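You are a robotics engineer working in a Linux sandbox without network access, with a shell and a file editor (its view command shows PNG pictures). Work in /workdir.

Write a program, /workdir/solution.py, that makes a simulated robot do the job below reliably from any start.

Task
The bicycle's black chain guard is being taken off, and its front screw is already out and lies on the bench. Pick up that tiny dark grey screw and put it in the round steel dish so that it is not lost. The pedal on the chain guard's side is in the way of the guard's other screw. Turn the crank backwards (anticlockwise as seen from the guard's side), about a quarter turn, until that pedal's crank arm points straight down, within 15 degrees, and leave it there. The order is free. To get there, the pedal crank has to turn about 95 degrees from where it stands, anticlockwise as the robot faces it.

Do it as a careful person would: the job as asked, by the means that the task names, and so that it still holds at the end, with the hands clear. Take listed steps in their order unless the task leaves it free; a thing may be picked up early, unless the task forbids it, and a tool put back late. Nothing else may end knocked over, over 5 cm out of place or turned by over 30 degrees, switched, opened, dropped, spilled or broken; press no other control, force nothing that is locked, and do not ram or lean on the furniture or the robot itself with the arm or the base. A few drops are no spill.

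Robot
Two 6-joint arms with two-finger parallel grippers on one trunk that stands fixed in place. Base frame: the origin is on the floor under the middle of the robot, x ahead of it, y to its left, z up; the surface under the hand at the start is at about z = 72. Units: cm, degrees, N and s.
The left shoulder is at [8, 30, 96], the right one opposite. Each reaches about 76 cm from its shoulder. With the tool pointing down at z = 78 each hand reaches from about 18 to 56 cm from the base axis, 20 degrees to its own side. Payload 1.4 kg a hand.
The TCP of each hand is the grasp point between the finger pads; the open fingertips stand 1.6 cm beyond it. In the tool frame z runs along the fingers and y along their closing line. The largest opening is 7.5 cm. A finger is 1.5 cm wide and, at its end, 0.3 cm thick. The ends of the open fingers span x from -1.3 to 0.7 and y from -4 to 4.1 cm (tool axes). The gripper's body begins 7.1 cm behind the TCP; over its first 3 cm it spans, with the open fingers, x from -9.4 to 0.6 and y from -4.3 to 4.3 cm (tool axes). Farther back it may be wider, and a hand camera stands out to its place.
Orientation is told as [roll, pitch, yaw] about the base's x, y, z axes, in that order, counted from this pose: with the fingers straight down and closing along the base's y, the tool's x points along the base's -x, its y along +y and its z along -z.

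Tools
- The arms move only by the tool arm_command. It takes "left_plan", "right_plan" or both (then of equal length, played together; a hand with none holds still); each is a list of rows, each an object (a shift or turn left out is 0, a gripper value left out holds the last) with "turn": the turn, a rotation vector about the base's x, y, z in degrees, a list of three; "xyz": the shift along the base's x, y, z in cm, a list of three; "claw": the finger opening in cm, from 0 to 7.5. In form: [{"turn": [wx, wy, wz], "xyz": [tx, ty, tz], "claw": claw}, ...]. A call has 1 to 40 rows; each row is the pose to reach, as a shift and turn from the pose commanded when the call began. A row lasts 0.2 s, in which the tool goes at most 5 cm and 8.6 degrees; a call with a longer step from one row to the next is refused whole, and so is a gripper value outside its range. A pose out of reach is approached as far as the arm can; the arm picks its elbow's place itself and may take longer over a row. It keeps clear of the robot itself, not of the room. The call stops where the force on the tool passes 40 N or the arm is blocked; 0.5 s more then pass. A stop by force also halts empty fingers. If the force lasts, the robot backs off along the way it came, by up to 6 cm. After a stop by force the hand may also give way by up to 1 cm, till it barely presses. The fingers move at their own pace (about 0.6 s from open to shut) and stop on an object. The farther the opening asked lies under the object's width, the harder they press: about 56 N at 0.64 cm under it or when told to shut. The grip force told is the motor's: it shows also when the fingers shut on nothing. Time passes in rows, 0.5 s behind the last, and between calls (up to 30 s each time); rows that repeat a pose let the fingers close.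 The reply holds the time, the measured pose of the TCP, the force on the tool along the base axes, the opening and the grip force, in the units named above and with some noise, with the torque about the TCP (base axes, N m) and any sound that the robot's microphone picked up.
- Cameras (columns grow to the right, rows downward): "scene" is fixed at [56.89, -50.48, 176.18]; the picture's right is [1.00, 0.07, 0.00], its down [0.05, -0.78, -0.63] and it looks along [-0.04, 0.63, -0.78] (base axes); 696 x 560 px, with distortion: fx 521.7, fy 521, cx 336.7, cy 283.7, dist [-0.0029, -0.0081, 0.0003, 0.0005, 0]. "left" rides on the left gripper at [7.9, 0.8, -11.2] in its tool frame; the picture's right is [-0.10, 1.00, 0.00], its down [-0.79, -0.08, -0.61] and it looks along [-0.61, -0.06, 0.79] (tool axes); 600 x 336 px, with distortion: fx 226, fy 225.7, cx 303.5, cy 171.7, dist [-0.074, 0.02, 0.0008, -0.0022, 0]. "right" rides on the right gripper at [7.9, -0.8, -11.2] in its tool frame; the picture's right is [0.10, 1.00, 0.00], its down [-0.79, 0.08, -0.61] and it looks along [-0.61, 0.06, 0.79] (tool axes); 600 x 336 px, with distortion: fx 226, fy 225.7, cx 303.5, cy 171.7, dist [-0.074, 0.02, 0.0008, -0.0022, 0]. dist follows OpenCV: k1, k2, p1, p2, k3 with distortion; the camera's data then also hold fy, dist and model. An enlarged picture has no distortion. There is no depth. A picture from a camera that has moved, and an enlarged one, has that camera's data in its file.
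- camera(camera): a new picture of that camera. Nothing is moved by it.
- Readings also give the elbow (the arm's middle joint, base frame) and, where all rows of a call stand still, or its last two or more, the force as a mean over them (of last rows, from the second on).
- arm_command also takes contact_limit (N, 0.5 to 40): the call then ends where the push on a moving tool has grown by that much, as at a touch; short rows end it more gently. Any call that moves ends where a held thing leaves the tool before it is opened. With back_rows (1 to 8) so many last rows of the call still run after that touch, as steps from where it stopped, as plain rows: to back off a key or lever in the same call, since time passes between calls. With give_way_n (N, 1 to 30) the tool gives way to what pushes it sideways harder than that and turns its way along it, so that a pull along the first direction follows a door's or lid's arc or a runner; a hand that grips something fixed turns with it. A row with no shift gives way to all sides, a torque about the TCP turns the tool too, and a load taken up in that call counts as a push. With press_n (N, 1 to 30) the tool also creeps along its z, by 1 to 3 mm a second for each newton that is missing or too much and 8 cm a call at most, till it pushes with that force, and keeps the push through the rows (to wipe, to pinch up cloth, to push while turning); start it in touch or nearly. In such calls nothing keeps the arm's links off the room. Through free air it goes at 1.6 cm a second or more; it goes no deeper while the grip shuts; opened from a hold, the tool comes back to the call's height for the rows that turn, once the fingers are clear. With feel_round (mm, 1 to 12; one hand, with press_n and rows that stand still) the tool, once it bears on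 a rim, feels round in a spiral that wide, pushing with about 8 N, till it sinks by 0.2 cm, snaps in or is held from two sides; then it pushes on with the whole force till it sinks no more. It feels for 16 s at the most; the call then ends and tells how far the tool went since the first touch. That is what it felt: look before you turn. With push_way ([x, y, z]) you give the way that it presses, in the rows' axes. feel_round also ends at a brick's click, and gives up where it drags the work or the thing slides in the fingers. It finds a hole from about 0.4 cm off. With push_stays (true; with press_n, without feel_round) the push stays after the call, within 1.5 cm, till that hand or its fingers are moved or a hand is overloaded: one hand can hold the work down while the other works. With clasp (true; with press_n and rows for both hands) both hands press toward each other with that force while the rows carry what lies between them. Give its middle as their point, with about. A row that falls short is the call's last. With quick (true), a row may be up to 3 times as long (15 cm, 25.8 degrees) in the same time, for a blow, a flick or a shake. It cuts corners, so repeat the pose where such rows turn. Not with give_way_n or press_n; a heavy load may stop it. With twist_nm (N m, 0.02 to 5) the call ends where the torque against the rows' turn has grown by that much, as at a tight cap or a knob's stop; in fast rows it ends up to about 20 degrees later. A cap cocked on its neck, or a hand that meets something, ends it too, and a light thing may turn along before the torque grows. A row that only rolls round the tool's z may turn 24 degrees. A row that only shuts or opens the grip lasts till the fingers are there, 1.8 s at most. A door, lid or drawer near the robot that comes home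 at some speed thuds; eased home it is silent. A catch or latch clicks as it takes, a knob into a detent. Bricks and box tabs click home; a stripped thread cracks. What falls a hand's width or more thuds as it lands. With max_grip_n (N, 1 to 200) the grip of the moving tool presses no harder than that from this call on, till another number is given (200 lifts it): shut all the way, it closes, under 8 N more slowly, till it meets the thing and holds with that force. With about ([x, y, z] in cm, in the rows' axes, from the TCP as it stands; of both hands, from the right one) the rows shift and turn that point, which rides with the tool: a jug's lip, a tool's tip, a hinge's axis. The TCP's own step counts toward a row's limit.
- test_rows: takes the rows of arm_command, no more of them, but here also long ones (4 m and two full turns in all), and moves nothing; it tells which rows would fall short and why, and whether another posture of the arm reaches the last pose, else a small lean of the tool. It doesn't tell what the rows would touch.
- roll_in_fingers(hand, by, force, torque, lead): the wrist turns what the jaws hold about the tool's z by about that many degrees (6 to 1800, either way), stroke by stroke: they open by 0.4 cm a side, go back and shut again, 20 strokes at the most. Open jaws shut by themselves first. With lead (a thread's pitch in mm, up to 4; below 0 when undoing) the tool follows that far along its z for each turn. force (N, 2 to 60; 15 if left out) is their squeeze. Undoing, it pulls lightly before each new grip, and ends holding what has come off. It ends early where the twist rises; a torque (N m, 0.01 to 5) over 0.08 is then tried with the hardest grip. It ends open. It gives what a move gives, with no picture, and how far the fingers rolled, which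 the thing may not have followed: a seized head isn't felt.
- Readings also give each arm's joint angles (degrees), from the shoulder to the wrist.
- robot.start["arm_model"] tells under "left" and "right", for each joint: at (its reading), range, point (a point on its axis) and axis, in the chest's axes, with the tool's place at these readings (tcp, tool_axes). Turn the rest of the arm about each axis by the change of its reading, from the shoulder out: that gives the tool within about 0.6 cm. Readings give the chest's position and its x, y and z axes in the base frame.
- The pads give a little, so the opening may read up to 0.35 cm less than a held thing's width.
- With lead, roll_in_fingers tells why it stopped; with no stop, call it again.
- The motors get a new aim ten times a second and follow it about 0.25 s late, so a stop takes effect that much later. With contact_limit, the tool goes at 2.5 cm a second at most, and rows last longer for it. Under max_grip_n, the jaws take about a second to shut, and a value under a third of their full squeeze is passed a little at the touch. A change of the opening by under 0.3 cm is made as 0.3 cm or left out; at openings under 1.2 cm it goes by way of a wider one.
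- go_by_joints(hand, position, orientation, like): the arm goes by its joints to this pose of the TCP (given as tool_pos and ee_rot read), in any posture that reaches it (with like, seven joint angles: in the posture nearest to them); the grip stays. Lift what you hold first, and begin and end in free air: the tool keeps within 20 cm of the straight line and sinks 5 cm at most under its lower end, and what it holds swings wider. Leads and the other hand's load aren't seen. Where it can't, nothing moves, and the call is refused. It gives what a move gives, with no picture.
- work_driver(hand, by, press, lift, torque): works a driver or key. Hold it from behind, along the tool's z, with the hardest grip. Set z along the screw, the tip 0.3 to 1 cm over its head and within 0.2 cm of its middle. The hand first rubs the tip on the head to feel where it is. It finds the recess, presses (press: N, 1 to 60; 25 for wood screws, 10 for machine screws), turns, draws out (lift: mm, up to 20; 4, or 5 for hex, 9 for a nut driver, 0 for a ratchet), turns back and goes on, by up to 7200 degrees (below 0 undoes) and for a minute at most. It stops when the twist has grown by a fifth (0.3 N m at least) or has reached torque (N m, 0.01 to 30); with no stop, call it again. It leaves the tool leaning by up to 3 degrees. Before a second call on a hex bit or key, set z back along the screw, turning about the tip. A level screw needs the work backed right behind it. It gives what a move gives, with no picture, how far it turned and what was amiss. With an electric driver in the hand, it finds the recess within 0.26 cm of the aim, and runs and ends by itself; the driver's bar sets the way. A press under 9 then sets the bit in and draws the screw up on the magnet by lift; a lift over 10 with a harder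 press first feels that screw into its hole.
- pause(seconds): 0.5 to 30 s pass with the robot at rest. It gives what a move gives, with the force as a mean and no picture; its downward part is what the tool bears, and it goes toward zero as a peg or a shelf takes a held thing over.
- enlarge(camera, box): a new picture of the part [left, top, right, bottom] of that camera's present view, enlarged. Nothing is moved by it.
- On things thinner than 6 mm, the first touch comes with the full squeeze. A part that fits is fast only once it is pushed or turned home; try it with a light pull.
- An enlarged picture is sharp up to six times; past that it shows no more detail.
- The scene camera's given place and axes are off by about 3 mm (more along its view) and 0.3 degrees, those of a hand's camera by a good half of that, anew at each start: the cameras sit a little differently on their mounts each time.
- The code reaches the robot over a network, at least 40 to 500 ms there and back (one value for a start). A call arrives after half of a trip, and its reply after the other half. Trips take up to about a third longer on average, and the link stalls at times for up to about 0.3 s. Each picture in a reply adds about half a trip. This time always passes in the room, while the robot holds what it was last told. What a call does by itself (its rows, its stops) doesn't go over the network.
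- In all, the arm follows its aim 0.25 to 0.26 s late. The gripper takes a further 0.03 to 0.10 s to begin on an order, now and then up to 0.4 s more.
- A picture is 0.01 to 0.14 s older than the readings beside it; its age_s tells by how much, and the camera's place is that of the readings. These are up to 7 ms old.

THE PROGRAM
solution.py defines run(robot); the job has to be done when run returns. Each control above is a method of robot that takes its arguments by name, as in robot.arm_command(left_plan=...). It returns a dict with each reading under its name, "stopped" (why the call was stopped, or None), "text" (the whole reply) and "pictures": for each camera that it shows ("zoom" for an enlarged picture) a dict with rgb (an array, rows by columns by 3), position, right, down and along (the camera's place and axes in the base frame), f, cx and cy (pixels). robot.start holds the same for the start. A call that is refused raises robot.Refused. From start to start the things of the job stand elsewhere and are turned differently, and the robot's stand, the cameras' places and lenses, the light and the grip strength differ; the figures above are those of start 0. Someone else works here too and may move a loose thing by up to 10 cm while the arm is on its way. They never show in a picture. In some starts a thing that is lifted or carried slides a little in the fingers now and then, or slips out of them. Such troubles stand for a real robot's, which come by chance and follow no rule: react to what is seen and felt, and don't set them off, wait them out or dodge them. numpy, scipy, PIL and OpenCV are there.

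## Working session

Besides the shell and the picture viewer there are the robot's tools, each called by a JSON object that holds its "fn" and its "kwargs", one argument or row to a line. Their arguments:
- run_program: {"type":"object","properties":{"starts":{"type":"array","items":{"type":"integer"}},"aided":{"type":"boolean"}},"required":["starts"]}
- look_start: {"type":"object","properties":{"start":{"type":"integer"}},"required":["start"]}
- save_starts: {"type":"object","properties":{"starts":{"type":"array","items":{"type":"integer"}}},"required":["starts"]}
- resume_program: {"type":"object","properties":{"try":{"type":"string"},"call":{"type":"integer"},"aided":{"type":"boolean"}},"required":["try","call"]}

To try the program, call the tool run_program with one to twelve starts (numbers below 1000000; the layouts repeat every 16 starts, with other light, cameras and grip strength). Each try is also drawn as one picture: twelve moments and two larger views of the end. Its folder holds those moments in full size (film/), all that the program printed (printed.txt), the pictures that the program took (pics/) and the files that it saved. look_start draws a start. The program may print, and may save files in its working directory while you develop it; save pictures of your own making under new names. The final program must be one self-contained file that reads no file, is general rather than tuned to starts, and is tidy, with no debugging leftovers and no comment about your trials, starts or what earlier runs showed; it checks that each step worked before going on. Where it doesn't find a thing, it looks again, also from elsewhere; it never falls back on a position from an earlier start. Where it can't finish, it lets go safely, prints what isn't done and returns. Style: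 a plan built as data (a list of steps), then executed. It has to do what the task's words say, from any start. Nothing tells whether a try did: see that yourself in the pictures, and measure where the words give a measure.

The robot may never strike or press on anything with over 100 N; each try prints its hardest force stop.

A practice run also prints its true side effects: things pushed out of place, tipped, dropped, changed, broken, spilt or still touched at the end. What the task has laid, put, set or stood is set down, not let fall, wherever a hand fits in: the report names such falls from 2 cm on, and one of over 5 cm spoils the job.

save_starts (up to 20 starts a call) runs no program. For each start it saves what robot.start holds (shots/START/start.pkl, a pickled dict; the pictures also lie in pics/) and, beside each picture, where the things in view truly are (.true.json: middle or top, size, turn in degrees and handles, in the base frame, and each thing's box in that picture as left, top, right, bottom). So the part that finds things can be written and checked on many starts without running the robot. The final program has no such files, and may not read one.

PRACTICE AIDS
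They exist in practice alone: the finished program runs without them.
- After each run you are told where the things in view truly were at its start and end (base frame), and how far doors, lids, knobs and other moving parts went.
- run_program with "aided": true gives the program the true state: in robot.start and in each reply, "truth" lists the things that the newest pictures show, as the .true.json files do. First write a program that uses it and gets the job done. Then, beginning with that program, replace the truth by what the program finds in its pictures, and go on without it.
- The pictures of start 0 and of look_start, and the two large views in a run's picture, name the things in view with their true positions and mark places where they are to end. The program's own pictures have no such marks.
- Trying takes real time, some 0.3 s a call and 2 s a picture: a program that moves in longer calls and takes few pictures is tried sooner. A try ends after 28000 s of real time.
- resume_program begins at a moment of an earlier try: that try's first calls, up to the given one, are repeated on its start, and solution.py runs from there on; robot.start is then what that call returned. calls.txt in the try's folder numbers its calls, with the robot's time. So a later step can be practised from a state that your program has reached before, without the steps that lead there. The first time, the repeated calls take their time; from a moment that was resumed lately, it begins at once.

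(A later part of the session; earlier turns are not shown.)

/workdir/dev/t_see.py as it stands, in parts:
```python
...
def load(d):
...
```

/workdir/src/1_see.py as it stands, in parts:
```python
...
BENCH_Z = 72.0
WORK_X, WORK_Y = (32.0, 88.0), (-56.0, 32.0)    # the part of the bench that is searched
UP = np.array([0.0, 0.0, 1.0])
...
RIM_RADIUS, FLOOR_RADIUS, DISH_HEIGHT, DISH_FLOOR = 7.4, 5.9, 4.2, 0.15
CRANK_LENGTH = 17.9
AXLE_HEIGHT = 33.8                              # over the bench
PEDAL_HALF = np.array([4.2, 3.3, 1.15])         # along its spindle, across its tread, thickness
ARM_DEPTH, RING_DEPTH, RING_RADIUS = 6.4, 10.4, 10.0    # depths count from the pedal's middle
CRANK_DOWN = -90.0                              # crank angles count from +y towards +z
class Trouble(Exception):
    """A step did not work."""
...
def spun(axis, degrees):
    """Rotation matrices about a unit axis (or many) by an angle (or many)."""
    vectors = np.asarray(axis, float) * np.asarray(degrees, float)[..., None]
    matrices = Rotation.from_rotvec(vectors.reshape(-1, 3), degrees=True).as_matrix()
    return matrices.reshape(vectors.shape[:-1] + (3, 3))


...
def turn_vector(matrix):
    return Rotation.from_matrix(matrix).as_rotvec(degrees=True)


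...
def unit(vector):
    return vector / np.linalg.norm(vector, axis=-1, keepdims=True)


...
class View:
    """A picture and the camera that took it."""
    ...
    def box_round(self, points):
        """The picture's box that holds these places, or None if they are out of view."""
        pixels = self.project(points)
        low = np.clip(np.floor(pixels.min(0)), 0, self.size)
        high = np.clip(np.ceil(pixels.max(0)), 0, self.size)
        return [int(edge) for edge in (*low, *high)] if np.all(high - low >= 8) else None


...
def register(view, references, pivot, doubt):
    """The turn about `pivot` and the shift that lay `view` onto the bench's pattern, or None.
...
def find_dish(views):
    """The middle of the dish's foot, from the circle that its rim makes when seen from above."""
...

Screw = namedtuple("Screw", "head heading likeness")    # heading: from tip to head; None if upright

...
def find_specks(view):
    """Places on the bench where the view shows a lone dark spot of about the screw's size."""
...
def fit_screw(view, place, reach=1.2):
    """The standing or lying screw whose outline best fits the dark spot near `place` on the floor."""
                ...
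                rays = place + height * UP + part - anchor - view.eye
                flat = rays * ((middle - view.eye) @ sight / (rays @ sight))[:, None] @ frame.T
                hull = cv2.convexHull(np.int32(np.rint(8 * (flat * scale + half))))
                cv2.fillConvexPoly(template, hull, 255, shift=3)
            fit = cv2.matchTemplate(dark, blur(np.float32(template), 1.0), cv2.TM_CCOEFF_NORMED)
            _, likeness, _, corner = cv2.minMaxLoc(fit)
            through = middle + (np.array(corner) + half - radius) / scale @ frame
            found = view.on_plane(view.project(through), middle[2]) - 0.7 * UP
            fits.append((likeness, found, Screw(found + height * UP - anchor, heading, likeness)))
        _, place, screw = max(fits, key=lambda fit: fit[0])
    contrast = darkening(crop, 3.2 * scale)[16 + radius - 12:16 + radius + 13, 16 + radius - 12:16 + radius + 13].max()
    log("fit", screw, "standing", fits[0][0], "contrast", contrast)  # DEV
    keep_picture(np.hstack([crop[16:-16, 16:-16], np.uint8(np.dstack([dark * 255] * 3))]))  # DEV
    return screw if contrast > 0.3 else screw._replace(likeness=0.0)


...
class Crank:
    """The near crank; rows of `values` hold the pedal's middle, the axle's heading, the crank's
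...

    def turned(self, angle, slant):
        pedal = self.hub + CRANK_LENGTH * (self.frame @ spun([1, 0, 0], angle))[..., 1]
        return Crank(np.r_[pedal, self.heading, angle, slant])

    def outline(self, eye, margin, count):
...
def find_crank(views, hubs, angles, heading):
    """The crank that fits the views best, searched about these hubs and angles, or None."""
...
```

View /workdir/start0/pics/000_scene.png

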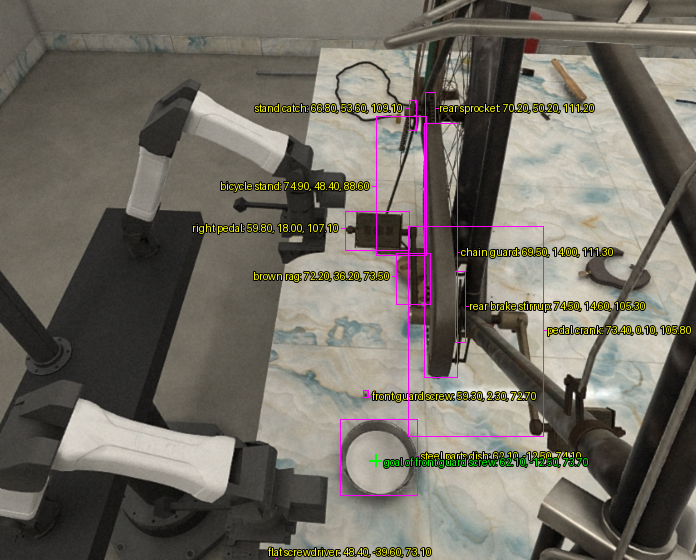

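```bash
cd /workdir && python3 -c "
import pickle,json,numpy as np
np.set_printoptions(precision=2,suppress=True,linewidth=200)
s=pickle.load(open('shots/0/start.pkl','rb'))
print({k:(v if k not in('pictures','truth','text') else '..') for k,v in s.items()})
for t in json.load(open('shots/0/pics/000_scene.true.json'))['things']: print(t)
for i in range(16):
    T={t['name']:t for f in ('scene','left','right') for t in json.load(open(f'shots/{i}/pics/000_{f}.true.json'))['things']}
    g=lambda n,k='centre': T[n][k] if n in T else None
    s=pickle.load(open(f'shots/{i}/start.pkl','rb'))
    print(i,'screw',g('front guard screw'),'dish',g('steel parts dish'),'piv',g('pedal crank','pivot'),'cam',np.array(s['pictures']['scene']['position']))
"
```

```text
{'stopped': None, 'text': '..', 't': 0.0, 'left_tool_pos': [39.69, 30.28, 88.56], 'left_ee_rot': [0.4, 0.0, -0.1], 'left_wrist_force': [0.0, 0.7, 0.5], 'left_moment': [0.0, 0.02, 0.02], 'left_grip_width': 7.5, 'left_gripper_force': 0.0, 'left_joint angles': [-0.2, 26.7, 0.0, 93.1, 60.1, 90.4, -0.3], 'left_elbow': [19.89, 30.08, 119.58], 'right_tool_pos': [39.78, -29.98, 88.48], 'right_ee_rot': [-0.4, -0.2, 0.6], 'right_wrist_force': [-0.5, 0.5, -0.9], 'right_moment': [0.02, 0.0, -0.01], 'right_grip_width': 7.5, 'right_gripper_force': 0.0, 'right_joint angles': [0.3, 26.7, 0.0, 93.4, 59.7, 90.4, -0.3], 'right_elbow': [19.8, -29.9, 119.59], 'chest position': [-0.01, 0.0, 96.0], 'chest axes': [[1.0, 0.0, 0.0], [0.0, 1.0, 0.0], [0.0, 0.0, 1.0]], 'pictures': '..', 'arm_model': {'left': {'at': [-0.22, 26.74, 0.0, 93.12, 60.15, 90.43, -0.29], 'range': [[-148.0, 173.0], [-88.0, 118.0], [0.0, 0.0], [2.0, 175.0], [-88.0, 88.0], [2.0, 178.0], [-118.0, 118.0]], 'point': [[6.0, 30.0, -4.09], [8.0, 30.01, 0.0], [8.0, 30.01, 0.0], [19.88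, 30.05, 23.58], [44.11, 30.14, 16.58], [48.06, 30.16, 9.18], [44.11, 30.17, 5.65]], 'axis': [[0.0, 0.0, -1.0], [-0.0038, 1.0, 0.0], [0.0, 0.0, 0.0], [-0.0038, 1.0, 0.0], [-0.0038, 1.0, 0.0], [1.0, 0.0038, -0.0001], [0.0002, -0.0075, 1.0]], 'slides': [False, False, False, False, False, False, False], 'tcp': [39.71, 30.28, -7.45], 'tool_axes': [[-1.0, 0.0012, 0.0002], [0.0012, 1.0, 0.0075], [-0.0002, 0.0075, -1.0]]}, 'right': {'at': [0.29, 26.67, 0.0, 93.36, 59.73, 90.43, -0.31], 'range': [[-148.0, 173.0], [-88.0, 118.0], [0.0, 0.0], [2.0, 175.0], [-88.0, 88.0], [2.0, 178.0], [-118.0, 118.0]], 'point': [[6.0, -30.0, -4.09], [8.0, -29.99, 0.0], [8.0, -29.99, 0.0], [19.85, -29.93, 23.59], [44.06, -29.8, 16.53], [48.04, -29.79, 9.15], [44.11, -29.83, 5.6]], 'axis': [[0.0, 0.0, 1.0], [-0.0051, 1.0, 0.0], [0.0, 0.0, 0.0], [-0.0051, 1.0, 0.0], [-0.0051, 1.0, 0.0], [-1.0, -0.0051, -0.0043], [0.0043, -0.0074, -1.0]], 'slides': [False, False, False, False, False, False, False], 'tcp': [39.77, -29.98, -7.52], 'tool_axes': [[-0.9999, -0.0106, -0.0042], [-0.0106, 0.9999, -0.0074], [0.0043, -0.0074, -1.0]]}}}
{'name': 'front guard screw', 'centre': [59.3, 2.3, 72.7], 'size': [1.0, 1.0, 1.5], 'yaw': -46.0, 'tilt': 0, 'foot_top_z': [72.0, 73.5], 'box': [363, 390, 368, 397]}
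{'name': 'steel parts dish', 'centre': [62.1, -12.5, 74.1], 'size': [15.0, 14.6, 4.2], 'yaw': -16.0, 'tilt': 0, 'foot_top_z': [72.0, 76.2], 'box': [340, 419, 417, 495]}
{'name': 'pedal crank', 'centre': [73.4, 0.1, 105.8], 'handles': [[59.8, 18.0, 107.1]], 'moves': 'turns', 'axis': [1.0, -0.01, 0.0], 'pivot': [74.7, 0.1, 105.8], 'now': 44.0, 'shut_open': [0.0, 360.0], 'box': [408, 226, 543, 436]}
{'name': 'flat screwdriver', 'centre': [48.4, -39.6, 73.1], 'size': [19.5, 2.3, 2.3], 'yaw': -60.0, 'tilt': 0, 'foot_top_z': [72.0, 74.3], 'box': [268, 566, 285, 576]}
{'name': 'right pedal', 'centre': [59.8, 18.0, 107.1], 'moves': 'turns', 'axis': [1.0, -0.01, 0.0], 'pivot': [74.8, 17.9, 107.1], 'now': -0.0, 'shut_open': [0.0, 360.0], 'box': [345, 211, 409, 250]}
{'name': 'brown rag', 'centre': [72.2, 36.2, 73.5], 'corners': [[78.1, 31.1, 72.1], [75.2, 46.0, 72.0], [66.6, 41.2, 73.1], [71.5, 28.6, 73.4]], 'top_z': 77.1, 'own_corners': [[77.3, 38.5, 72.1], [74.8, 46.2, 72.0], [70.0, 37.9, 72.1], [78.1, 31.1, 72.1]], 'lies_open': 0.25, 'box': [396, 253, 430, 304]}
{'name': 'bicycle stand', 'centre': [74.9, 48.4, 88.6], 'moves': 'turns', 'axis': [1.0, -0.01, 0.0], 'pivot': [74.9, 50.7, 109.0], 'now': -0.0, 'shut_open': [0.0, 72.0], 'box': [376, 116, 426, 255]}
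{'name': 'stand catch', 'centre': [66.8, 53.6, 109.1], 'handles': [[66.6, 55.3, 109.2]], 'moves': 'turns', 'axis': [1.0, -0.01, 0.0], 'pivot': [66.7, 53.1, 110.5], 'now': -0.0, 'shut_open': [0.0, 90.0], 'box': [409, 100, 416, 130]}
{'name': 'rear brake stirrup', 'centre': [74.5, 14.6, 105.3], 'moves': 'slides', 'axis': [-0.01, -1.0, 0.0], 'now': -0.0, 'shut_open': [0.0, 0.4], 'box': [455, 271, 465, 342]}
{'name': 'rear sprocket', 'centre': [70.2, 50.2, 111.2], 'moves': 'turns', 'axis': [1.0, -0.01, 0.0], 'pivot': [74.9, 50.1, 111.2], 'now': 105.5, 'shut_open': [0.0, 360.0], 'box': [425, 92, 435, 123]}
{'name': 'chain guard', 'centre': [69.5, 14.0, 111.3], 'size': [49.8, 11.1, 3.1], 'yaw': -90.0, 'tilt': 90, 'foot_top_z': [105.8, 116.9], 'box': [424, 123, 457, 377]}
0 screw [59.3, 2.3, 72.7] dish [62.1, -12.5, 74.1] piv [74.7, 0.1, 105.8] cam [ 56.89 -50.48 176.18]
1 screw [60.3, -5.8, 72.7] dish [63.8, -21.6, 74.1] piv [74.7, 5.1, 105.8] cam [ 40.56 -59.36 176.84]
2 screw [63.6, -6.9, 72.7] dish [70.2, -21.1, 74.1] piv [79.7, 0.1, 105.8] cam [ 20.18  61.19 163.3 ]
3 screw [57.5, 5.4, 72.7] dish [63.7, -13.1, 74.1] piv [69.7, 5.1, 105.8] cam [ 40.38 -67.19 162.77]
4 screw [53.1, 3.1, 72.7] dish [53.3, -9.2, 74.1] piv [69.7, 0.1, 105.8] cam [ 52.88 -49.6  173.87]
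5 screw [55.5, 3.3, 72.7] dish [49.5, -16.0, 74.1] piv [69.7, -4.9, 105.8] cam [ 66.73 -70.4  203.99]
6 screw [46.3, -12.4, 72.7] dish [44.0, -32.4, 74.1] piv [69.7, 0.1, 105.8] cam [  -2.72 -114.57  225.78]
7 screw [60.5, 5.7, 72.7] dish [49.7, -17.1, 74.1] piv [74.7, 0.1, 105.8] cam [ 56.76  93.53 185.16]
8 screw [52.8, -3.0, 72.7] dish [63.8, -16.8, 74.1] piv [74.7, 5.1, 105.8] cam [ 60.11  84.59 200.29]
9 screw [59.5, -0.9, 72.7] dish [66.9, -16.4, 74.1] piv [79.7, 0.1, 105.8] cam [ 50.   -72.64 207.25]
10 screw [61.6, 3.9, 72.7] dish [47.0, -16.2, 74.1] piv [74.7, 0.1, 105.8] cam [ 70.34 -46.71 174.12]
11 screw [54.7, 4.5, 72.7] dish [53.2, -11.9, 74.1] piv [69.7, -4.9, 105.8] cam [ 54.76 -64.12 162.41]
12 screw [55.7, -8.6, 72.7] dish [50.5, -19.1, 74.1] piv [74.7, 5.1, 105.8] cam [ 62.53 -52.44 174.8 ]
13 screw [66.7, -3.3, 72.7] dish [53.0, -23.9, 74.1] piv [74.7, -4.9, 105.8] cam [ 61.74 -53.64 178.83]
14 screw [55.1, 7.7, 72.7] dish [46.3, -9.4, 74.1] piv [74.7, 0.1, 105.8] cam [ 68.43 -56.15 166.78]
15 screw [64.3, -2.2, 72.7] dish [65.9, -21.7, 74.1] piv [74.7, 0.1, 105.8] cam [ 66.87 -60.66 174.28]
```

```bash
cd /workdir && cat > src/2_move.py <<'EOF'


# ---------------------------------------------------------------- the hands

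Pose = namedtuple("Pose", "place axes")         # the TCP and, as columns, the tool's axes; one or many

DOWNWARD = np.diag([-1.0, 1.0, -1.0])
TOE = np.array([0.6, 0.0, 1.6])                 # the fingertips' lowest edge, in tool axes
TIP_WIDTH = 1.2
WRIST_CROSS = np.array([-4.4, 0.0, -16.6])      # where the last two joint axes meet, in tool axes
UPPER_ARM, FOREARM, WRIST_LINK = 26.4, 25.2, 7.4
WIDE, NARROW = 7.5, 3.0                         # finger openings

FINGER_BALLS = [(x, side * 1.8, z, 0.6) for side in (-1, 1) for z in np.arange(1.0, -7, -1.3) for x in (0.1, z - 1.4)]
BODY_BALLS = [(x, y, z, 1.5) for x in (-7.9, -4.4, -0.9) for y in (-2.8, 0, 2.8) for z in (-8.6, -12)]
CAMERA_BALLS = [(x, y, z, 0.7) for y in (-2, 0, 2)
                for x, z in ((2, -11.5), (4, -12), (6.3, -12), (7.8, -11.5), (9.4, -10.9), (10, -11.7))]
HAND_BALLS = np.array(FINGER_BALLS + BODY_BALLS + CAMERA_BALLS + [(*WRIST_CROSS, 5.0)])


def aimed(heading, tilt, roll=0.0):
    """Tool axes with the fingers leaning by `tilt` from straight down towards `heading`."""
    return spun(UP, heading) @ spun([0, -1, 0], tilt) @ DOWNWARD @ spun(UP, roll)


def shifted(pose, shift):
    return Pose(pose.place + shift, pose.axes)


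def at_height(pose, height):
    """The pose raised or lowered till the fingertips are that far over the bench."""
    toe = pose.place + pose.axes @ TOE
    return shifted(pose, (BENCH_Z + height - toe[..., 2:]) * UP)


def between(first, last, share):
    turn = Rotation.from_matrix(last.axes @ first.axes.swapaxes(-1, -2)).as_rotvec()
    return Pose(first.place + share * (last.place - first.place),
                Rotation.from_rotvec(share * turn).as_matrix() @ first.axes)


def pinch_pose(point, axes, toe_height):
    """The pose with these axes and fingertip height that has `point` in the middle of the pads."""
    forward = unit(np.cross(axes[..., 1], UP))
    tilt = np.maximum(np.arcsin(-axes[..., 2:, 0]), 0.05)
    rise = point[..., 2:] - BENCH_Z - toe_height
    bevel = TIP_WIDTH * np.cos(tilt) + (rise - TIP_WIDTH * np.sin(tilt)) * np.tan(np.pi / 4 - tilt)
    lead = (np.minimum(np.minimum(rise / np.tan(tilt), bevel), 1.5) - rise * np.tan(tilt)) / 2
    return Pose(point - rise * UP - lead * forward - axes @ TOE, axes)


class Arm:
    """One arm.  Its poses are true ones: its readings are put right by its latest matched picture."""

    def __init__(self, robot, side):
        self.robot, self.side, self.readings = robot, side, robot.start
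        self.sign = 1 if side == "left" else -1
        self.base = np.array([6.0, 30.0 * self.sign, 96.0])     # on the first joint's axis
        self.rest = self.lookout(24, 30, 100, -30, 35)
        self.twist, self.offset, self.matched = np.eye(3), np.zeros(3), False

    def lookout(self, x, y, z, heading, tilt):
        """A pose given as for the left arm, mirrored for the right one."""
        return Pose(np.array([x, y * self.sign, z], float), aimed(heading * self.sign, tilt))

    @property
    def pose(self):
        turn = Rotation.from_euler("xyz", self.readings[self.side + "_ee_rot"], degrees=True)
        return Pose(self.readings[self.side + "_tool_pos"] + self.offset, turn.as_matrix() @ DOWNWARD @ self.twist)

    @property
    def opening(self):
        return self.readings[self.side + "_grip_width"]

    def command(self, rows, **options):
        self.readings = self.robot.arm_command(**{self.side + "_plan": rows}, **options)
        log("   ", self.side[0], "t", self.readings["t"], self.pose.place, "toe", (self.pose.place + self.pose.axes @ TOE)[2] - BENCH_Z, "F", self.readings[self.side + "_wrist_force"], "w", self.opening, self.readings[self.side + "_gripper_force"], "q", self.readings[self.side + "_joint angles"][3], self.readings["stopped"] or "", [(k, v) for k, v in self.readings.items() if "sound" in k] or "")  # DEV
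        if self.readings["stopped"]:
            raise Trouble(f"the {self.side} arm was stopped: {self.readings['stopped']}")

    def go(self, *poses, step=3.0, **options):
        """Move in straight lines through these poses."""
        start, rows = self.pose, []
        for first, last in zip((start, *poses), poses):
            angle = np.linalg.norm(turn_vector(last.axes @ first.axes.T))
            count = int(max(np.linalg.norm(last.place - first.place) / step, angle / 6)) + 1
            for share in np.arange(1, count + 1) / count:
                pose = between(first, last, share)
                rows.append({"xyz": (pose.place - start.place).tolist(),
                             "turn": turn_vector(pose.axes @ start.axes.T).tolist()})
        if len(rows) > 39:
            halves = (poses[:len(poses) // 2] or [between(start, poses[0], 0.5)], poses[len(poses) // 2:])
            for half in halves:
                self.go(*half, step=step, **options)
        else:
            self.command(rows + rows[-1:], **options)

    def miss(self, goal):
        """How far the goal still lies ahead, sideways and up."""
        across = unit(goal.axes[:, 1] * [1, 1, 0])
        return np.array([np.cross(across, UP), across, UP]) @ (goal.place - self.pose.place)

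    def settle(self, goal, tolerance, step=1.0):
        """Add what is missing till the soft joints have come near enough; tell if they have."""
        for _ in range(7):
            if np.all(np.abs(self.miss(goal)) <= tolerance):
                return True
            self.go(goal, step=step)
        return np.all(np.abs(self.miss(goal)) <= tolerance)

    def set_fingers(self, opening, force=200):
        self.command([{"claw": opening}] * 8, max_grip_n=force)

    def corrected(self, picture):
        pose = self.pose
        turn = pose.axes @ self.twist @ pose.axes.T
        return View(picture).moved(turn, pose.place - self.offset, self.offset)

    def look(self, references):
        """The hand camera's view, matched to the bench's pattern; None if it does not match."""
        picture = self.robot.camera(camera=self.side)["pictures"][self.side]
        pose = self.pose
        change = register(self.corrected(picture), references, pose.place, 3 if self.matched else 6)
        log("look", self.side, None if change is None else (pose.axes.T @ turn_vector(change[0]), change[1]))  # DEV
        if change is None:
            keep_view("unmatched " + self.side, self.corrected(picture), pose)  # DEV
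            return None
        self.twist = self.twist @ pose.axes.T @ change[0] @ pose.axes
        self.offset, self.matched = self.offset + change[1], True
        keep_view(self.side, self.corrected(picture), self.pose)  # DEV
        return self.corrected(picture)

    def zoom(self, view, points):
        """An enlarged view of these places, which `view` of this hand shows; None if it does not."""
        box = view.box_round(points)
        return box and self.corrected(self.robot.enlarge(camera=self.side, box=box)["pictures"]["zoom"])

    def posture(self, pose):
        """The bends of elbow and wrist at these poses, and balls (x, y, z, radius) that cover the arm."""
        axes = pose.axes @ self.twist.T
        cross = pose.place - self.offset + axes @ WRIST_CROSS
        outward = unit((cross - self.base) * [1, 1, 0])
        normal = np.cross(UP, outward)
        link = unit(axes[..., 2] - normal * (axes[..., 2] * normal).sum(-1, keepdims=True))
        shoulder, wrist = self.base + 2 * outward, cross - WRIST_LINK * link
        span = np.linalg.norm(wrist - shoulder, axis=-1, keepdims=True)
        bend = np.arccos(np.clip((span ** 2 - UPPER_ARM ** 2 - FOREARM ** 2) / (2 * UPPER_ARM * FOREARM), -1, 1))
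        line = (wrist - shoulder) / span
        forearm = np.cos(bend / 2) * line - np.sin(bend / 2) * np.cross(line, normal)
        wrist_bend = np.arccos(np.clip((forearm * link).sum(-1), -1, 1))
        hand = pose.place[..., None, :] + HAND_BALLS[:, :3] @ pose.axes.swapaxes(-1, -2)
        arm = wrist[..., None, :] - np.arange(0, 21, 5)[:, None] * forearm[..., None, :]
        return np.degrees(bend[..., 0]), np.degrees(wrist_bend), np.concatenate([hand, arm], -2)


BALL_RADII = np.r_[HAND_BALLS[:, 3], np.full(5, 5.0)]


def box_distance(points, middle, frame, half):
    beyond = np.abs((points - middle) @ frame) - half
    return np.linalg.norm(np.maximum(beyond, 0), axis=-1) + np.minimum(beyond.max(-1), 0)


def clearance(balls, dish, crank):
    """The least room between the arm's balls and the bench, the dish's wall and the bicycle."""
    over_bench = np.where(np.arange(len(BALL_RADII)) < len(FINGER_BALLS), 99, balls[..., 2] - BENCH_Z)
    section = np.stack([np.linalg.norm((balls - dish)[..., :2], axis=-1) - FLOOR_RADIUS, balls[..., 2] - BENCH_Z], -1)
    wall = np.array([RIM_RADIUS - FLOOR_RADIUS, DISH_HEIGHT])
    to_wall = np.linalg.norm(section - np.clip(section @ wall / (wall @ wall), 0, 1)[..., None] * wall, axis=-1)
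    return (np.min([over_bench, to_wall, *(box_distance(balls, *box) for box in crank.obstacles())], 0)
            - BALL_RADII).min(-1)


def rate_routes(arm, route, dish, crank):
    """How comfortable the routes through these poses are, at most 2; minus infinity if not feasible."""
    poses = [between(first, last, share) for first, last in zip(route, route[1:]) for share in np.arange(1, 7) / 6]
    elbow, wrist, balls = (np.array(part) for part in zip(*map(arm.posture, poses)))
    room = clearance(balls, dish, crank).min(0)
    feasible = (room > 0.4) & (elbow.min(0) > 14) & (wrist.max(0) < 95)
    comfort = np.sqrt(np.clip(room / 3, 0, 1)) + np.sqrt(np.clip((elbow.min(0) - 14) / 36, 0, 1))
    return np.where(feasible, comfort, -np.inf)
EOF
cat > src/3_job.py <<'EOF'


# ---------------------------------------------------------------- the job's steps

GATE_HEIGHT, CARRY_HEIGHT, HOVER_HEIGHT = 9.0, 7.0, 3.3     # of the fingertips over the bench
BENCH_LOOKOUTS = [(24, 30, 100, -30, 35), (32, 16, 104, -10, 25), (33, 34, 102, -15, 20)]
CRANK_LOOKOUTS = [((32, 26, 122, -20, 45), (32, 20, 122, -35, 45)),
                  ((30, 34, 124, -35, 40), (33, 14, 124, -20, 40)),
                  ((31, 16, 124, -5, 40), (30, 28, 120, -45, 45))]


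def corners(low, high):
    return np.array(list(product(*zip(low, high))), float)


def round_about(place, reach):
    return corners(place - [reach, reach, 0], place + [reach, reach, 2])


class Job:
    """What is known of the bench, and the steps that work on it."""

    def __init__(self, robot):
        self.robot = robot
        self.left, self.right = self.arms = Arm(robot, "left"), Arm(robot, "right")
        self.scene = View(robot.start["pictures"]["scene"])
        self.references = []
        self.crank = self.dish = self.screw = None
        self.arm = self.grasp = self.spot = None    # the arm at work, its pose at the screw, the screw's goal
        self.way_out = None                         # how the arm at work gets clear
        self.attempt = 0

    # ---- looking

    def scene_zoom(self, points):
        box = self.scene.box_round(points)
        return box and View(self.robot.enlarge(camera="scene", box=box)["pictures"]["zoom"])

    def zooms(self, hand_views, points):
        """Enlarged views of these places from the scene camera and from the hands."""
        views = [self.scene_zoom(points)] + [arm.zoom(view, points) for arm, view in hand_views.items()]
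        return [view for view in views if view]

    def look_from(self, lookouts):
        """Take the hands to these lookouts, and return their views that match the bench."""
        for arm, lookout in zip(self.arms, lookouts):
            arm.go(arm.lookout(*lookout))
        views = {arm: arm.look(self.references) for arm in self.arms}
        return {arm: view for arm, view in views.items() if view}

    def scene_tiles(self):
        middle = sum(WORK_Y) / 2
        tiles = [self.scene_zoom(corners((WORK_X[0], low, BENCH_Z), (WORK_X[1], high, BENCH_Z)))
                 for low, high in ((WORK_Y[0], middle + 3), (middle - 3, WORK_Y[1]))]
        return [tile for tile in tiles if tile]

    def map_bench(self):
        """Picture the bench with the arms out of the way, and learn where the hands truly are."""
        for arm in self.arms:
            arm.go(arm.rest)
        self.references = [View(self.robot.camera(camera="scene")["pictures"]["scene"]), *self.scene_tiles()]
        views = self.look_from([BENCH_LOOKOUTS[self.attempt % len(BENCH_LOOKOUTS)]] * 2)
        if not all(arm.matched for arm in self.arms):
            raise Trouble("a hand's picture does not match the bench")
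        self.references = [*views.values(), *self.references]
        for view in self.references: keep_view("reference", view, None)  # DEV

    def locate_crank(self):
        if self.crank is None:
            hubs = np.array(list(product(np.arange(46, 76, 1.5), np.arange(-14, 16, 1.5), [BENCH_Z + AXLE_HEIGHT])))
            angles, heading = np.arange(-15, 26, 5), 0
            space = corners((46, -14, BENCH_Z + 14), (80, 30, BENCH_Z + 40))
        else:
            hubs = self.crank.hub + np.array(list(product((-1, 0, 1), repeat=3)))
            angles, heading = np.arange(-140, 26, 5), self.crank.heading
            space = corners(self.crank.hub - [7, 14, 22], self.crank.hub + [12, 23, 8])
        views = []
        for lookouts in np.roll(CRANK_LOOKOUTS, -self.attempt, 0):
            views += self.zooms(self.look_from(lookouts), space)[bool(views):]
            for view in views: keep_view("crank", view, None)  # DEV
            crank = find_crank(views, hubs, angles, heading)
            if crank:
                self.crank = crank
                log_truth(self.robot, "right pedal", crank.pedal)  # DEV
                return
        raise Trouble("the crank was not found")

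    def locate_screw(self):
        """Find the dish and the screw, which is the speck that looks most like it from all sides."""
        for lookout in np.roll(BENCH_LOOKOUTS, -self.attempt, 0):
            hand_views = self.look_from([lookout] * 2)
            views = self.scene_tiles() + [view for view in (
                arm.zoom(view, corners((42, -35, BENCH_Z), (75, 18, BENCH_Z + 4))) for arm, view in hand_views.items()) if view]
            for view in views: keep_view("survey", view, None)  # DEV
            self.dish = find_dish(views + list(hand_views.values()))
            specks = [fit_screw(view, place) for view in views for place in find_specks(view)[:8]
                      if self.crank.faces(place)]
            places = []
            for speck in sorted(specks, key=lambda speck: -speck.likeness):
                if speck.likeness > 0.6 and all(np.linalg.norm(speck.foot - place) > 2 for place in places):
                    places.append(speck.foot)
            sightings = [[fit_screw(view, place) for view in self.zooms(hand_views, round_about(place, 4))]
                         for place in places[:3]]
            sure = [sum(max(screw.likeness - 0.65, 0) for screw in screws) for screws in sightings]
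            log("specks", places, sure)  # DEV
            if self.dish is not None and max(sure, default=0) > 0.17:
                self.screw = max(sightings[np.argmax(sure)], key=lambda screw: screw.likeness)
                log_truth(self.robot, "steel parts dish", self.dish); log_truth(self.robot, "front guard screw", self.screw.head)  # DEV
                return self.in_dish(self.screw.foot)
        raise Trouble("the dish was not found" if self.dish is None else "the screw was not found")

    def in_dish(self, place):
        return np.linalg.norm((place - self.dish)[:2]) < FLOOR_RADIUS + 0.5

    def hand_view(self):
        view = self.arm.look(self.references)
        if view is None:
            raise Trouble("the hand's picture does not match the bench")
        return view

    def dish_moved(self, view):
        """Find the dish again, from the hand and from the scene camera; tell if it has moved."""
        views = [view, *self.zooms({}, round_about(self.dish, 18))]
        keep_view("dish", views[-1], None)  # DEV
        dish = find_dish(views)
        if dish is None:
            return False
        log_truth(self.robot, "steel parts dish", dish)  # DEV
        moved = np.linalg.norm(dish - self.dish) > 1.2
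        self.dish = dish
        return moved

    def sight_screw(self, view, reach):
        """See the screw again from the hand, near the place where it was."""
        close = self.arm.zoom(view, round_about(self.screw.foot, reach + 2.5))
        screw = close and fit_screw(close, self.screw.foot, reach)
        if not screw or screw.likeness < 0.7:
            raise Trouble("the screw is no longer where it was")
        keep_view("close", close, self.arm.pose)  # DEV
        log_truth(self.robot, "front guard screw", screw.head)  # DEV
        self.screw = screw

    # ---- the screw

    def choose_pinch(self, arm, points, toe_height, lead_in, screw_heading=None):
        """The arm's best pose for having one of these points between its pads, and how good it is."""
        outward = np.degrees(np.arctan2(*(points[0] - arm.base)[1::-1]))
        index, swing, tilt = np.array(list(product(range(len(points)), np.arange(-80, 81, 8), np.arange(10, 51, 2.5)))).T
        poses = pinch_pose(np.array(points)[index.astype(int)], aimed(outward + swing, tilt), toe_height)
        rating = rate_routes(arm, [*lead_in(poses), poses], self.dish, self.crank)
        rating -= 0.3 * (swing / 80) ** 2 + 0.002 * np.abs(tilt - 20) + 0.08 * index
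        if screw_heading is not None:
            rating -= 0.7 * np.abs(np.sin(np.radians(outward + swing - screw_heading)))
        best = np.argmax(rating)
        log("pinch", arm.side, points[int(index[best])], "swing", swing[best], "tilt", tilt[best], "rating", rating[best], "bend", arm.posture(poses)[0][best], "room", clearance(arm.posture(poses)[2], self.dish, self.crank)[best])  # DEV
        return Pose(poses.place[best], poses.axes[best]), rating[best]

    def choose_landing(self, arm, start):
        """Where and how the arm sets the screw down in the dish, coming from `start`."""
        back = unit((arm.base - self.dish) * [1, 1, 0])
        points = [self.dish + shift * back + 1.3 * UP for shift in (0, 1.2, 2.4)]
        return self.choose_pinch(arm, points, 0.6, lambda poses: [start, at_height(poses, CARRY_HEIGHT)])

    def toe_height(self):
        return 0.45 if self.screw.heading is None else 0.0

    def plan_pick(self):
        """Choose the arm and its pose: best one that also reaches the dish."""
        choices = []
        for arm in self.arms:
            def lead_in(poses):
                return [arm.rest, gate_before(poses), at_height(poses, HOVER_HEIGHT)]
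            grasp, rating = self.choose_pinch(arm, [self.screw.head], self.toe_height(), lead_in, self.screw.heading)
            if rating > -np.inf:
                _, onward = self.choose_landing(arm, at_height(grasp, CARRY_HEIGHT))
                choices.append((rating + max(onward, -3), arm, grasp))
        if not choices:
            raise Trouble("no arm reaches the screw")
        _, self.arm, self.grasp = max(choices, key=lambda choice: choice[0])

    def approach_screw(self):
        for arm in self.arms:
            arm.go(arm.rest)
        self.arm.set_fingers(NARROW)
        self.way_out = self.leave_bench
        self.arm.go(gate_before(self.grasp))
        view = self.hand_view()
        if self.dish_moved(view):
            raise Trouble("the dish has been moved")
        self.sight_screw(view, 1.5)

    def straddle_screw(self):
        """Come down in stages, aiming anew from a picture at each, till the screw is between the pads."""
        stages = ((HOVER_HEIGHT, [0.6, 0.4, 0.8]), (2.2, [0.35, 0.15, 0.4]), (None, [0.35, 0.12, 0.2]))
        for height, tolerance in stages:
            goal = pinch_pose(self.screw.head, self.grasp.axes, self.toe_height())
            self.arm.settle(goal if height is None else at_height(goal, height), tolerance)
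            self.sight_screw(self.hand_view(), 1.0)
        goal = pinch_pose(self.screw.head, self.grasp.axes, self.toe_height())
        log("miss", self.arm.miss(goal))  # DEV
        self.arm.settle(goal, [0.45, 0.15, 0.3])
        if np.any(np.abs(self.arm.miss(goal)) > [0.8, 0.6, 0.6]):
            raise Trouble("the fingers did not get round the screw")

    def holds_screw(self):
        return 0.12 < self.arm.opening < 1.9

    def check_hold(self):
        if not self.holds_screw():
            raise Trouble("the fingers do not hold the screw")

    def lift_screw(self):
        self.arm.set_fingers(0, force=20)
        self.check_hold()
        self.arm.settle(at_height(self.arm.pose, CARRY_HEIGHT), [1.5, 1.5, 0.5])
        self.check_hold()

    def carry_screw(self):
        """Take the screw over the dish, following the dish if it is moved meanwhile."""
        for _ in range(4):
            self.spot, rating = self.choose_landing(self.arm, self.arm.pose)
            if rating == -np.inf:
                self.hand_over()
            self.arm.go(at_height(self.spot, CARRY_HEIGHT), step=2.0)
            self.check_hold()
            if not self.dish_moved(self.hand_view()):
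                return
        raise Trouble("the dish does not stay in its place")

    def hand_over(self):
        """Take the screw to a free spot that both arms reach."""
        spots = [np.array([48.0, y, BENCH_Z + 1.3]) for y in (0, 6, -6, 12, -12)]
        spots = [spot for spot in spots if np.linalg.norm(spot - self.dish) > RIM_RADIUS + 5]
        spot, rating = self.choose_pinch(self.arm, spots, 0.6, lambda poses: [self.arm.pose, at_height(poses, CARRY_HEIGHT)])
        if rating > -np.inf:
            self.arm.go(at_height(spot, CARRY_HEIGHT), step=2.0)
        raise Trouble(f"the {self.arm.side} arm does not reach the dish")

    def set_screw_down(self):
        self.arm.settle(at_height(self.spot, 5.0), [0.8, 0.8, 0.8])
        self.arm.settle(self.spot, [0.8, 0.8, 0.3])
        self.check_hold()
        self.arm.set_fingers(NARROW - 0.5)
        self.arm.settle(at_height(self.spot, CARRY_HEIGHT), [1.5, 1.5, 1.0])

    def check_screw(self):
        view = self.hand_view()
        self.dish_moved(view)
        floor = self.dish + DISH_FLOOR * UP
        views = self.zooms({self.arm: view}, round_about(floor, RIM_RADIUS))
        for view in views: keep_view("check", view, None)  # DEV
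        screws = [fit_screw(view, place + DISH_FLOOR * UP) for view in views for place in find_specks(view)
                  if self.in_dish(place)]
        if not any(screw.likeness > 0.7 and self.in_dish(screw.foot) for screw in screws):
            raise Trouble("the screw is not seen in the dish")

    def leave_bench(self):
        if self.holds_screw():
            self.arm.settle(at_height(self.arm.pose, 0.6), [1.5, 1.5, 0.4])
        self.arm.set_fingers(NARROW - 0.5)
        raised = at_height(self.arm.pose, CARRY_HEIGHT + 1)
        self.arm.go(raised, gate_before(raised), self.arm.rest, step=2.0)

    # ---- the crank

    def at_pedal(self, crank, back):
        """The left hand's pose with its pads on the pedal's two treads, drawn back along the spindle."""
        slant = (crank.slant + 60) % 180 - 60
        axes = aimed(crank.heading, 90, slant - 90)
        return Pose(crank.pedal - (2.0 + back) * crank.axle + 0.7 * axes[:, 0], axes)

    def grip_pedal(self):
        self.arm, crank = self.left, self.crank
        if abs(crank.angle - CRANK_DOWN) < 7:
            return True
        self.right.go(self.right.rest)
        self.arm.set_fingers(WIDE)
        backwards = -0.5 * crank.arm_frame[:, 2]    # pushed forwards, the pedal would drive the wheel
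        before, on = (shifted(self.at_pedal(crank, back), -backwards * 0) for back in (13, 0))
        self.arm.go(shifted(before, -4 * crank.axle))
        self.way_out = self.leave_pedal
        self.arm.settle(before, [0.6, 0.6, 0.6], step=2.0)
        keep_view("pre", self.arm.corrected(self.robot.camera(camera="left")["pictures"]["left"]), self.arm.pose)  # DEV
        self.arm.go(on, step=1.0)
        keep_view("in", self.arm.corrected(self.robot.camera(camera="left")["pictures"]["left"]), self.arm.pose)  # DEV
        self.arm.set_fingers(0, force=30)
        log_truth(self.robot, "right pedal", self.arm.pose.place + 2 * crank.axle - 0.7 * on.axes[:, 0], True)  # DEV
        if not 1.5 < self.arm.opening < 4.5:
            raise Trouble("the fingers do not hold the pedal")

    def turn_crank(self):
        """Lead the pedal round its circle till it is straight under the axle."""
        crank, start = self.crank, self.arm.pose
        angles = np.linspace(crank.angle, CRANK_DOWN, int(abs(CRANK_DOWN - crank.angle) / 3) + 2)[1:]
        arc = [shifted(start, crank.turned(angle).pedal - crank.pedal) for angle in angles]
        self.arm.go(*arc)
        if not 1.5 < self.arm.opening < 4.5:
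            raise Trouble("the pedal has left the fingers")

    def leave_pedal(self):
        self.arm.set_fingers(WIDE)
        pose = self.arm.pose
        depth = (pose.place - self.crank.hub) @ self.crank.axle
        self.arm.go(shifted(pose, -(depth + 14) * self.crank.axle), step=1.5)
        self.arm.go(Pose(np.array([36.0, 16.0, 102.0]), pose.axes), self.arm.rest)

    def check_crank(self):
        self.locate_crank()
        if abs(self.crank.angle - CRANK_DOWN) > 7:
            raise Trouble(f"the crank is {abs(self.crank.angle - CRANK_DOWN):.0f} degrees off straight down")

    # ---- either

    def get_clear(self):
        """Let go where it is safe, and take the arm at work back to its rest."""
        if self.way_out:
            self.way_out()
            self.way_out = None

    def rest_arms(self):
        for arm in self.arms:
            arm.go(arm.rest)


def gate_before(pose):
    """The pose above and behind this one from which the hand comes down."""
    return shifted(at_height(pose, GATE_HEIGHT), -4 * unit(np.cross(pose.axes[..., 1], UP)))


# ---------------------------------------------------------------- the plan

Goal = namedtuple("Goal", "what tries steps")   # a step that returns true has found the goal reached

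PLAN = [
    Goal("find the bench and the crank", 3, [Job.map_bench, Job.locate_crank]),
    Goal("put the screw in the dish", 8, [
        Job.locate_screw, Job.plan_pick, Job.approach_screw, Job.straddle_screw, Job.lift_screw,
        Job.carry_screw, Job.set_screw_down, Job.check_screw, Job.get_clear]),
    Goal("turn the crank straight down", 4, [
        Job.locate_crank, Job.grip_pedal, Job.turn_crank, Job.get_clear, Job.check_crank]),
    Goal("take the hands clear", 3, [Job.get_clear, Job.rest_arms]),
]


def pursue(job, goal):
    """Run the goal's steps, from the first one again after any trouble; tell if it was reached."""
    for job.attempt in range(goal.tries):
        try:
            for step in [Job.get_clear, *goal.steps]:
                log("STEP", step.__name__)  # DEV
                if step(job):
                    break
            return True
        except (Trouble, job.robot.Refused) as trouble:
            log("TROUBLE", trouble)  # DEV
            print(f"Trying to {goal.what}: {trouble}.")
    return False


def run(robot):
    job = Job(robot)
    undone = []
    for goal in PLAN:
        if not pursue(job, goal):
            undone.append(goal.what)
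    print("Not done: " + "; ".join(undone) + "." if undone else "The screw is in the dish and the crank points down.")
EOF
cat > dev/devlog.py <<'EOF'
import numpy as np, pickle, traceback
np.set_printoptions(precision=2, suppress=True, linewidth=220)
LOG=[]; KEPT=[]; VIEWS=[]; TRUTH={}
def _f(a):
    if isinstance(a,(float,np.floating)): return f"{a:.2f}"
    if isinstance(a,(list,tuple)): return "["+" ".join(_f(b) for b in a)+"]"
    return " ".join(str(a).split())
def log(*a): LOG.append(" ".join(_f(x) for x in a))
def keep_picture(im): KEPT.append(im); LOG[-1]+=f" #k{len(KEPT)-1}"
def keep_view(tag,view,pose):
    VIEWS.append((tag,dict(view.__dict__),None if pose is None else tuple(pose),dict(TRUTH))); LOG.append(f"  view {len(VIEWS)-1} {tag}")
def log_truth(robot,name,value,fresh=False):
    if fresh and TRUTH: robot.camera(camera='scene')
    if name in TRUTH: log("TRUTH",name,"error",np.array(value)-TRUTH[name]['centre'],"true",TRUTH[name]['centre'],TRUTH[name].get('tilt',''))
class _Spy:
    def __init__(s,r): s._r=r; s.Refused=r.Refused; s.start=r.start; s._see(r.start)
    def _see(s,d):
        for t in d.get('truth') or []: TRUTH[t['name']]=t
    def __getattr__(s,n):
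        def f(**k):
            d=getattr(s._r,n)(**k); s._see(d); return d
        return f
if 'run' in globals():
    _run=run
    def run(robot):
        try: _run(_Spy(robot))
        except Exception: LOG.append(traceback.format_exc()); print(LOG[-1][-900:])
        open('log.txt','w').write('\n'.join(LOG)); pickle.dump((VIEWS,KEPT),open('views.pkl','wb'))
EOF
cat > dev/build.sh <<'EOF'
#!/bin/sh
# dev/build.sh [final]
cd /workdir
if [ "$1" = final ]; then cat src/[0-9]*.py | grep -v '# DEV$' > solution.py; else cat src/[0-9]*.py dev/devlog.py > solution.py; fi
python3 -c "import ast;ast.parse(open('solution.py').read())" && wc -l solution.py
EOF
chmod +x dev/build.sh
python3 - <<'EOF'
import re
p='/workdir/src/1_see.py'; s=open(p).read()
s=s.replace('''Screw = namedtuple("Screw", "head heading likeness")    # heading: from tip to head; None if upright''',
'''# foot: the floor under its middle; heading: from its tip to its head, None if it stands upright
Screw = namedtuple("Screw", "foot head heading likeness")''')
s=s.replace('''fits.append((likeness, found, Screw(found + height * UP - anchor, heading, likeness)))
        _, place, screw = max(fits, key=lambda fit: fit[0])''','''fits.append(Screw(found, found + height * UP - anchor, heading, likeness))
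        screw = max(fits, key=lambda fit: fit.likeness)
        place = screw.foot''')
s=s.replace('''"standing", fits[0][0]''','''"standing", fits[0].likeness''')
s=s.replace('''    def turned(self, angle, slant):
        pedal = self.hub + CRANK_LENGTH * (self.frame @ spun([1, 0, 0], angle))[..., 1]
        return Crank(np.r_[pedal, self.heading, angle, slant])
''','''    def turned(self, angle):
        pedal = self.hub + CRANK_LENGTH * (self.frame @ spun([1, 0, 0], angle))[..., 1]
        return Crank(np.r_[pedal, self.heading, angle, self.slant])

    def faces(self, place):
        """Whether that place is on this crank's side of the bicycle."""
        return (place - self.hub) @ self.axle < FRAME_DEPTH + 3

    def obstacles(self):
        """Boxes (middle, frame, half size) round the pedal, its arm, the frame and the two wheels."""
        return [(self.pedal, self.pedal_frame, PEDAL_HALF + [2.5, 0.5, 0.5]),
                ((self.pedal + self.hub) / 2 + ARM_DEPTH * self.axle, self.arm_frame, np.array([1.5, 11, 2])),
                (self.hub + self.frame @ [FRAME_DEPTH, 0, 20], self.frame, np.array([8, 100, 21 + RING_RADIUS])),
                *((self.hub + self.frame @ [FRAME_DEPTH, y, 0], self.frame, np.array([4, 35, 40])) for y in (-63, 55))]
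''')
s=s.replace('''ARM_DEPTH, RING_DEPTH, RING_RADIUS = 6.4, 10.4, 10.0    # depths count from the pedal's middle''','''RING_RADIUS = 10.0
ARM_DEPTH, RING_DEPTH, FRAME_DEPTH = 6.4, 10.4, 14.9    # behind the pedal's middle''')
open(p,'w').write(s)
p='/workdir/src/3_job.py'; s=open(p).read()
s=s.replace('''        backwards = -0.5 * crank.arm_frame[:, 2]    # pushed forwards, the pedal would drive the wheel
        before, on = (shifted(self.at_pedal(crank, back), -backwards * 0) for back in (13, 0))
''','''        bias = -0.5 * crank.arm_frame[:, 2]     # pushed forwards, the pedal would drive the wheel
        before, on = (shifted(self.at_pedal(crank, back), bias) for back in (13, 0))
''')
open(p,'w').write(s)
EOF
dev/build.sh
cat > dev/t_plan.py <<'EOF'
import json,pickle,sys,time
exec(open('solution.py').read())
def truth(i): return {t['name']:t for f in ('scene','left','right') for t in json.load(open(f'shots/{i}/pics/000_{f}.true.json'))['things']}
class R: pass
for i in range(16):
    T=truth(i); r=R(); r.start=pickle.load(open(f'shots/{i}/start.pkl','rb')); j=Job(r); LOG.clear()
    P=np.array(T['pedal crank']['handles'][0]); j.crank=Crank(np.r_[P,0,4.3,38])
    j.dish=np.r_[T['steel parts dish']['centre'][:2],72]; f=np.r_[T['front guard screw']['centre'][:2],72]
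    j.screw=Screw(f,f+1.3*UP,None,1); t=time.time()
    j.plan_pick(); print(i,j.arm.side,round(time.time()-t,1)); print('\n'.join('    '+l for l in LOG if j.arm.side in l))
a=j.right; e,w,b=a.posture(a.pose); print(e,w,b[-5:],r.start['right_elbow'],r.start['right_joint angles'])
EOF
python3 dev/t_plan.py
```

```text
997 solution.py
0 right 1.4
    pinch right [59.3 2.3 73.3] swing 0.00 tilt 42.50 rating 1.96 bend 50.47 room 3.02
    pinch right [ 62.1 -12.5 73.3] swing -8.00 tilt 37.50 rating 1.96 bend 58.26 room 3.13
1 right 1.4
    pinch right [60.3 -5.8 73.3] swing 0.00 tilt 35.00 rating 1.97 bend 50.60 room 4.94
    pinch right [ 63.8 -21.6 73.3] swing -8.00 tilt 42.50 rating 1.89 bend 67.59 room 2.63
2 right 1.4
    pinch right [63.6 -6.9 73.3] swing 0.00 tilt 42.50 rating 1.96 bend 51.83 room 3.02
    pinch right [ 70.2 -21.1 73.3] swing 0.00 tilt 47.50 rating 1.67 bend 46.34 room 1.86
3 right 1.4
    pinch right [57.5 5.4 73.3] swing 0.00 tilt 42.50 rating 1.95 bend 49.57 room 3.02
    pinch right [ 63.7 -13.1 73.3] swing -16.00 tilt 50.00 rating 1.56 bend 68.77 room 1.19
4 left 1.3
    pinch left [53.1 3.1 73.3] swing -16.00 tilt 42.50 rating 1.92 bend 81.34 room 2.95
    pinch left [53.3 -9.2 73.3] swing 0.00 tilt 40.00 rating 1.92 bend 50.42 room 2.88
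5 right 1.3
    pinch right [55.5 3.3 73.3] swing -8.00 tilt 37.50 rating 1.96 bend 53.90 room 4.31
    pinch right [ 49.5 -16. 73.3] swing 0.00 tilt 20.00 rating 2.00 bend 81.13 room 3.70
6 right 1.4
    pinch right [ 46.3 -12.4 73.3] swing 0.00 tilt 20.00 rating 2.00 bend 86.89 room 8.49
    pinch right [ 44. -32.4 73.3] swing 0.00 tilt 20.00 rating 2.00 bend 104.50 room 3.70
7 left 1.3
    pinch left [60.5 5.7 73.3] swing 8.00 tilt 37.50 rating 1.96 bend 53.83 room 4.31
    pinch left [ 49.7 -17.1 73.3] swing 0.00 tilt 45.00 rating 1.75 bend 44.76 room 2.38
8 right 1.4
    pinch right [52.8 -3. 73.3] swing 0.00 tilt 22.50 rating 2.00 bend 51.71 room 7.70
    pinch right [ 63.8 -16.8 73.3] swing -8.00 tilt 42.50 rating 1.89 bend 63.98 room 2.63
9 right 1.4
    pinch right [59.5 -0.9 73.3] swing 0.00 tilt 40.00 rating 1.96 bend 53.03 room 3.67
    pinch right [ 66.9 -16.4 73.3] swing 0.00 tilt 42.50 rating 1.87 bend 50.13 room 2.63
10 left 1.3
    pinch left [61.6 3.9 73.3] swing 0.00 tilt 42.50 rating 1.96 bend 54.98 room 3.02
    pinch left [ 47. -16.2 73.3] swing 0.00 tilt 40.00 rating 1.89 bend 48.64 room 2.88
11 right 1.4
    pinch right [54.7 4.5 73.3] swing 0.00 tilt 37.50 rating 1.97 bend 54.35 room 3.25
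    pinch right [ 53.2 -11.9 73.3] swing 0.00 tilt 20.00 rating 2.00 bend 62.77 room 3.70
12 right 1.3
    pinch right [55.7 -8.6 73.3] swing 32.00 tilt 25.00 rating 1.72 bend 51.41 room 1.80
    pinch right [ 50.5 -19.1 73.3] swing 0.00 tilt 20.00 rating 1.99 bend 80.72 room 3.70
13 right 1.4
    pinch right [66.7 -3.3 73.3] swing 0.00 tilt 47.50 rating 1.50 bend 36.84 room 1.71
    pinch right [ 53. -23.9 73.3] swing -8.00 tilt 45.00 rating 1.83 bend 106.11 room 2.38
14 left 1.3
    pinch left [55.1 7.7 73.3] swing 8.00 tilt 27.50 rating 1.98 bend 61.78 room 4.75
    pinch left [46.3 -9.4 73.3] swing 0.00 tilt 30.00 rating 1.98 bend 55.94 room 3.71
15 right 1.4
    pinch right [64.3 -2.2 73.3] swing 0.00 tilt 42.50 rating 1.75 bend 36.94 room 3.02
    pinch right [ 65.9 -21.7 73.3] swing -8.00 tilt 47.50 rating 1.60 bend 66.11 room 1.86
79.45372759366009 75.13200674153923 [[ 44.16 -30.23 112.37]
 [ 39.34 -30.2  113.7 ]
 [ 34.52 -30.18 115.02]
 [ 29.7  -30.15 116.35]
 [ 24.87 -30.12 117.67]] [19.89, -30.1, 119.61] [-0.3, 26.9, 0.0, 93.3, 60.3, 89.6, -0.2]
```

```bash
cd /workdir && python3 - <<'EOF'
p='/workdir/src/2_move.py'; s=open(p).read()
s=s.replace('''    room = clearance(balls, dish, crank).min(0)
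    feasible = (room > 0.4) & (elbow.min(0) > 14) & (wrist.max(0) < 95)
    comfort = np.sqrt(np.clip(room / 3, 0, 1)) + np.sqrt(np.clip((elbow.min(0) - 14) / 36, 0, 1))
    return np.where(feasible, comfort, -np.inf)''','''    room = clearance(balls, dish, crank)
    feasible = ((room > 0.4) & (elbow > 14) & (wrist < 95)).all(0)
    comfort = np.sqrt(np.clip(room.min(0) / 2.5, 0, 1)) + np.sqrt(np.clip((elbow[-1] - 14) / 30, 0, 1))
    return np.where(feasible, comfort, -np.inf)''')
open(p,'w').write(s)
p='/workdir/src/3_job.py'; s=open(p).read()
s=s.replace("0.002 * np.abs(tilt - 20)","0.2 * ((tilt - 20) / 30) ** 2")
open(p,'w').write(s)
EOF
dev/build.sh
```

```text
997 solution.py
```

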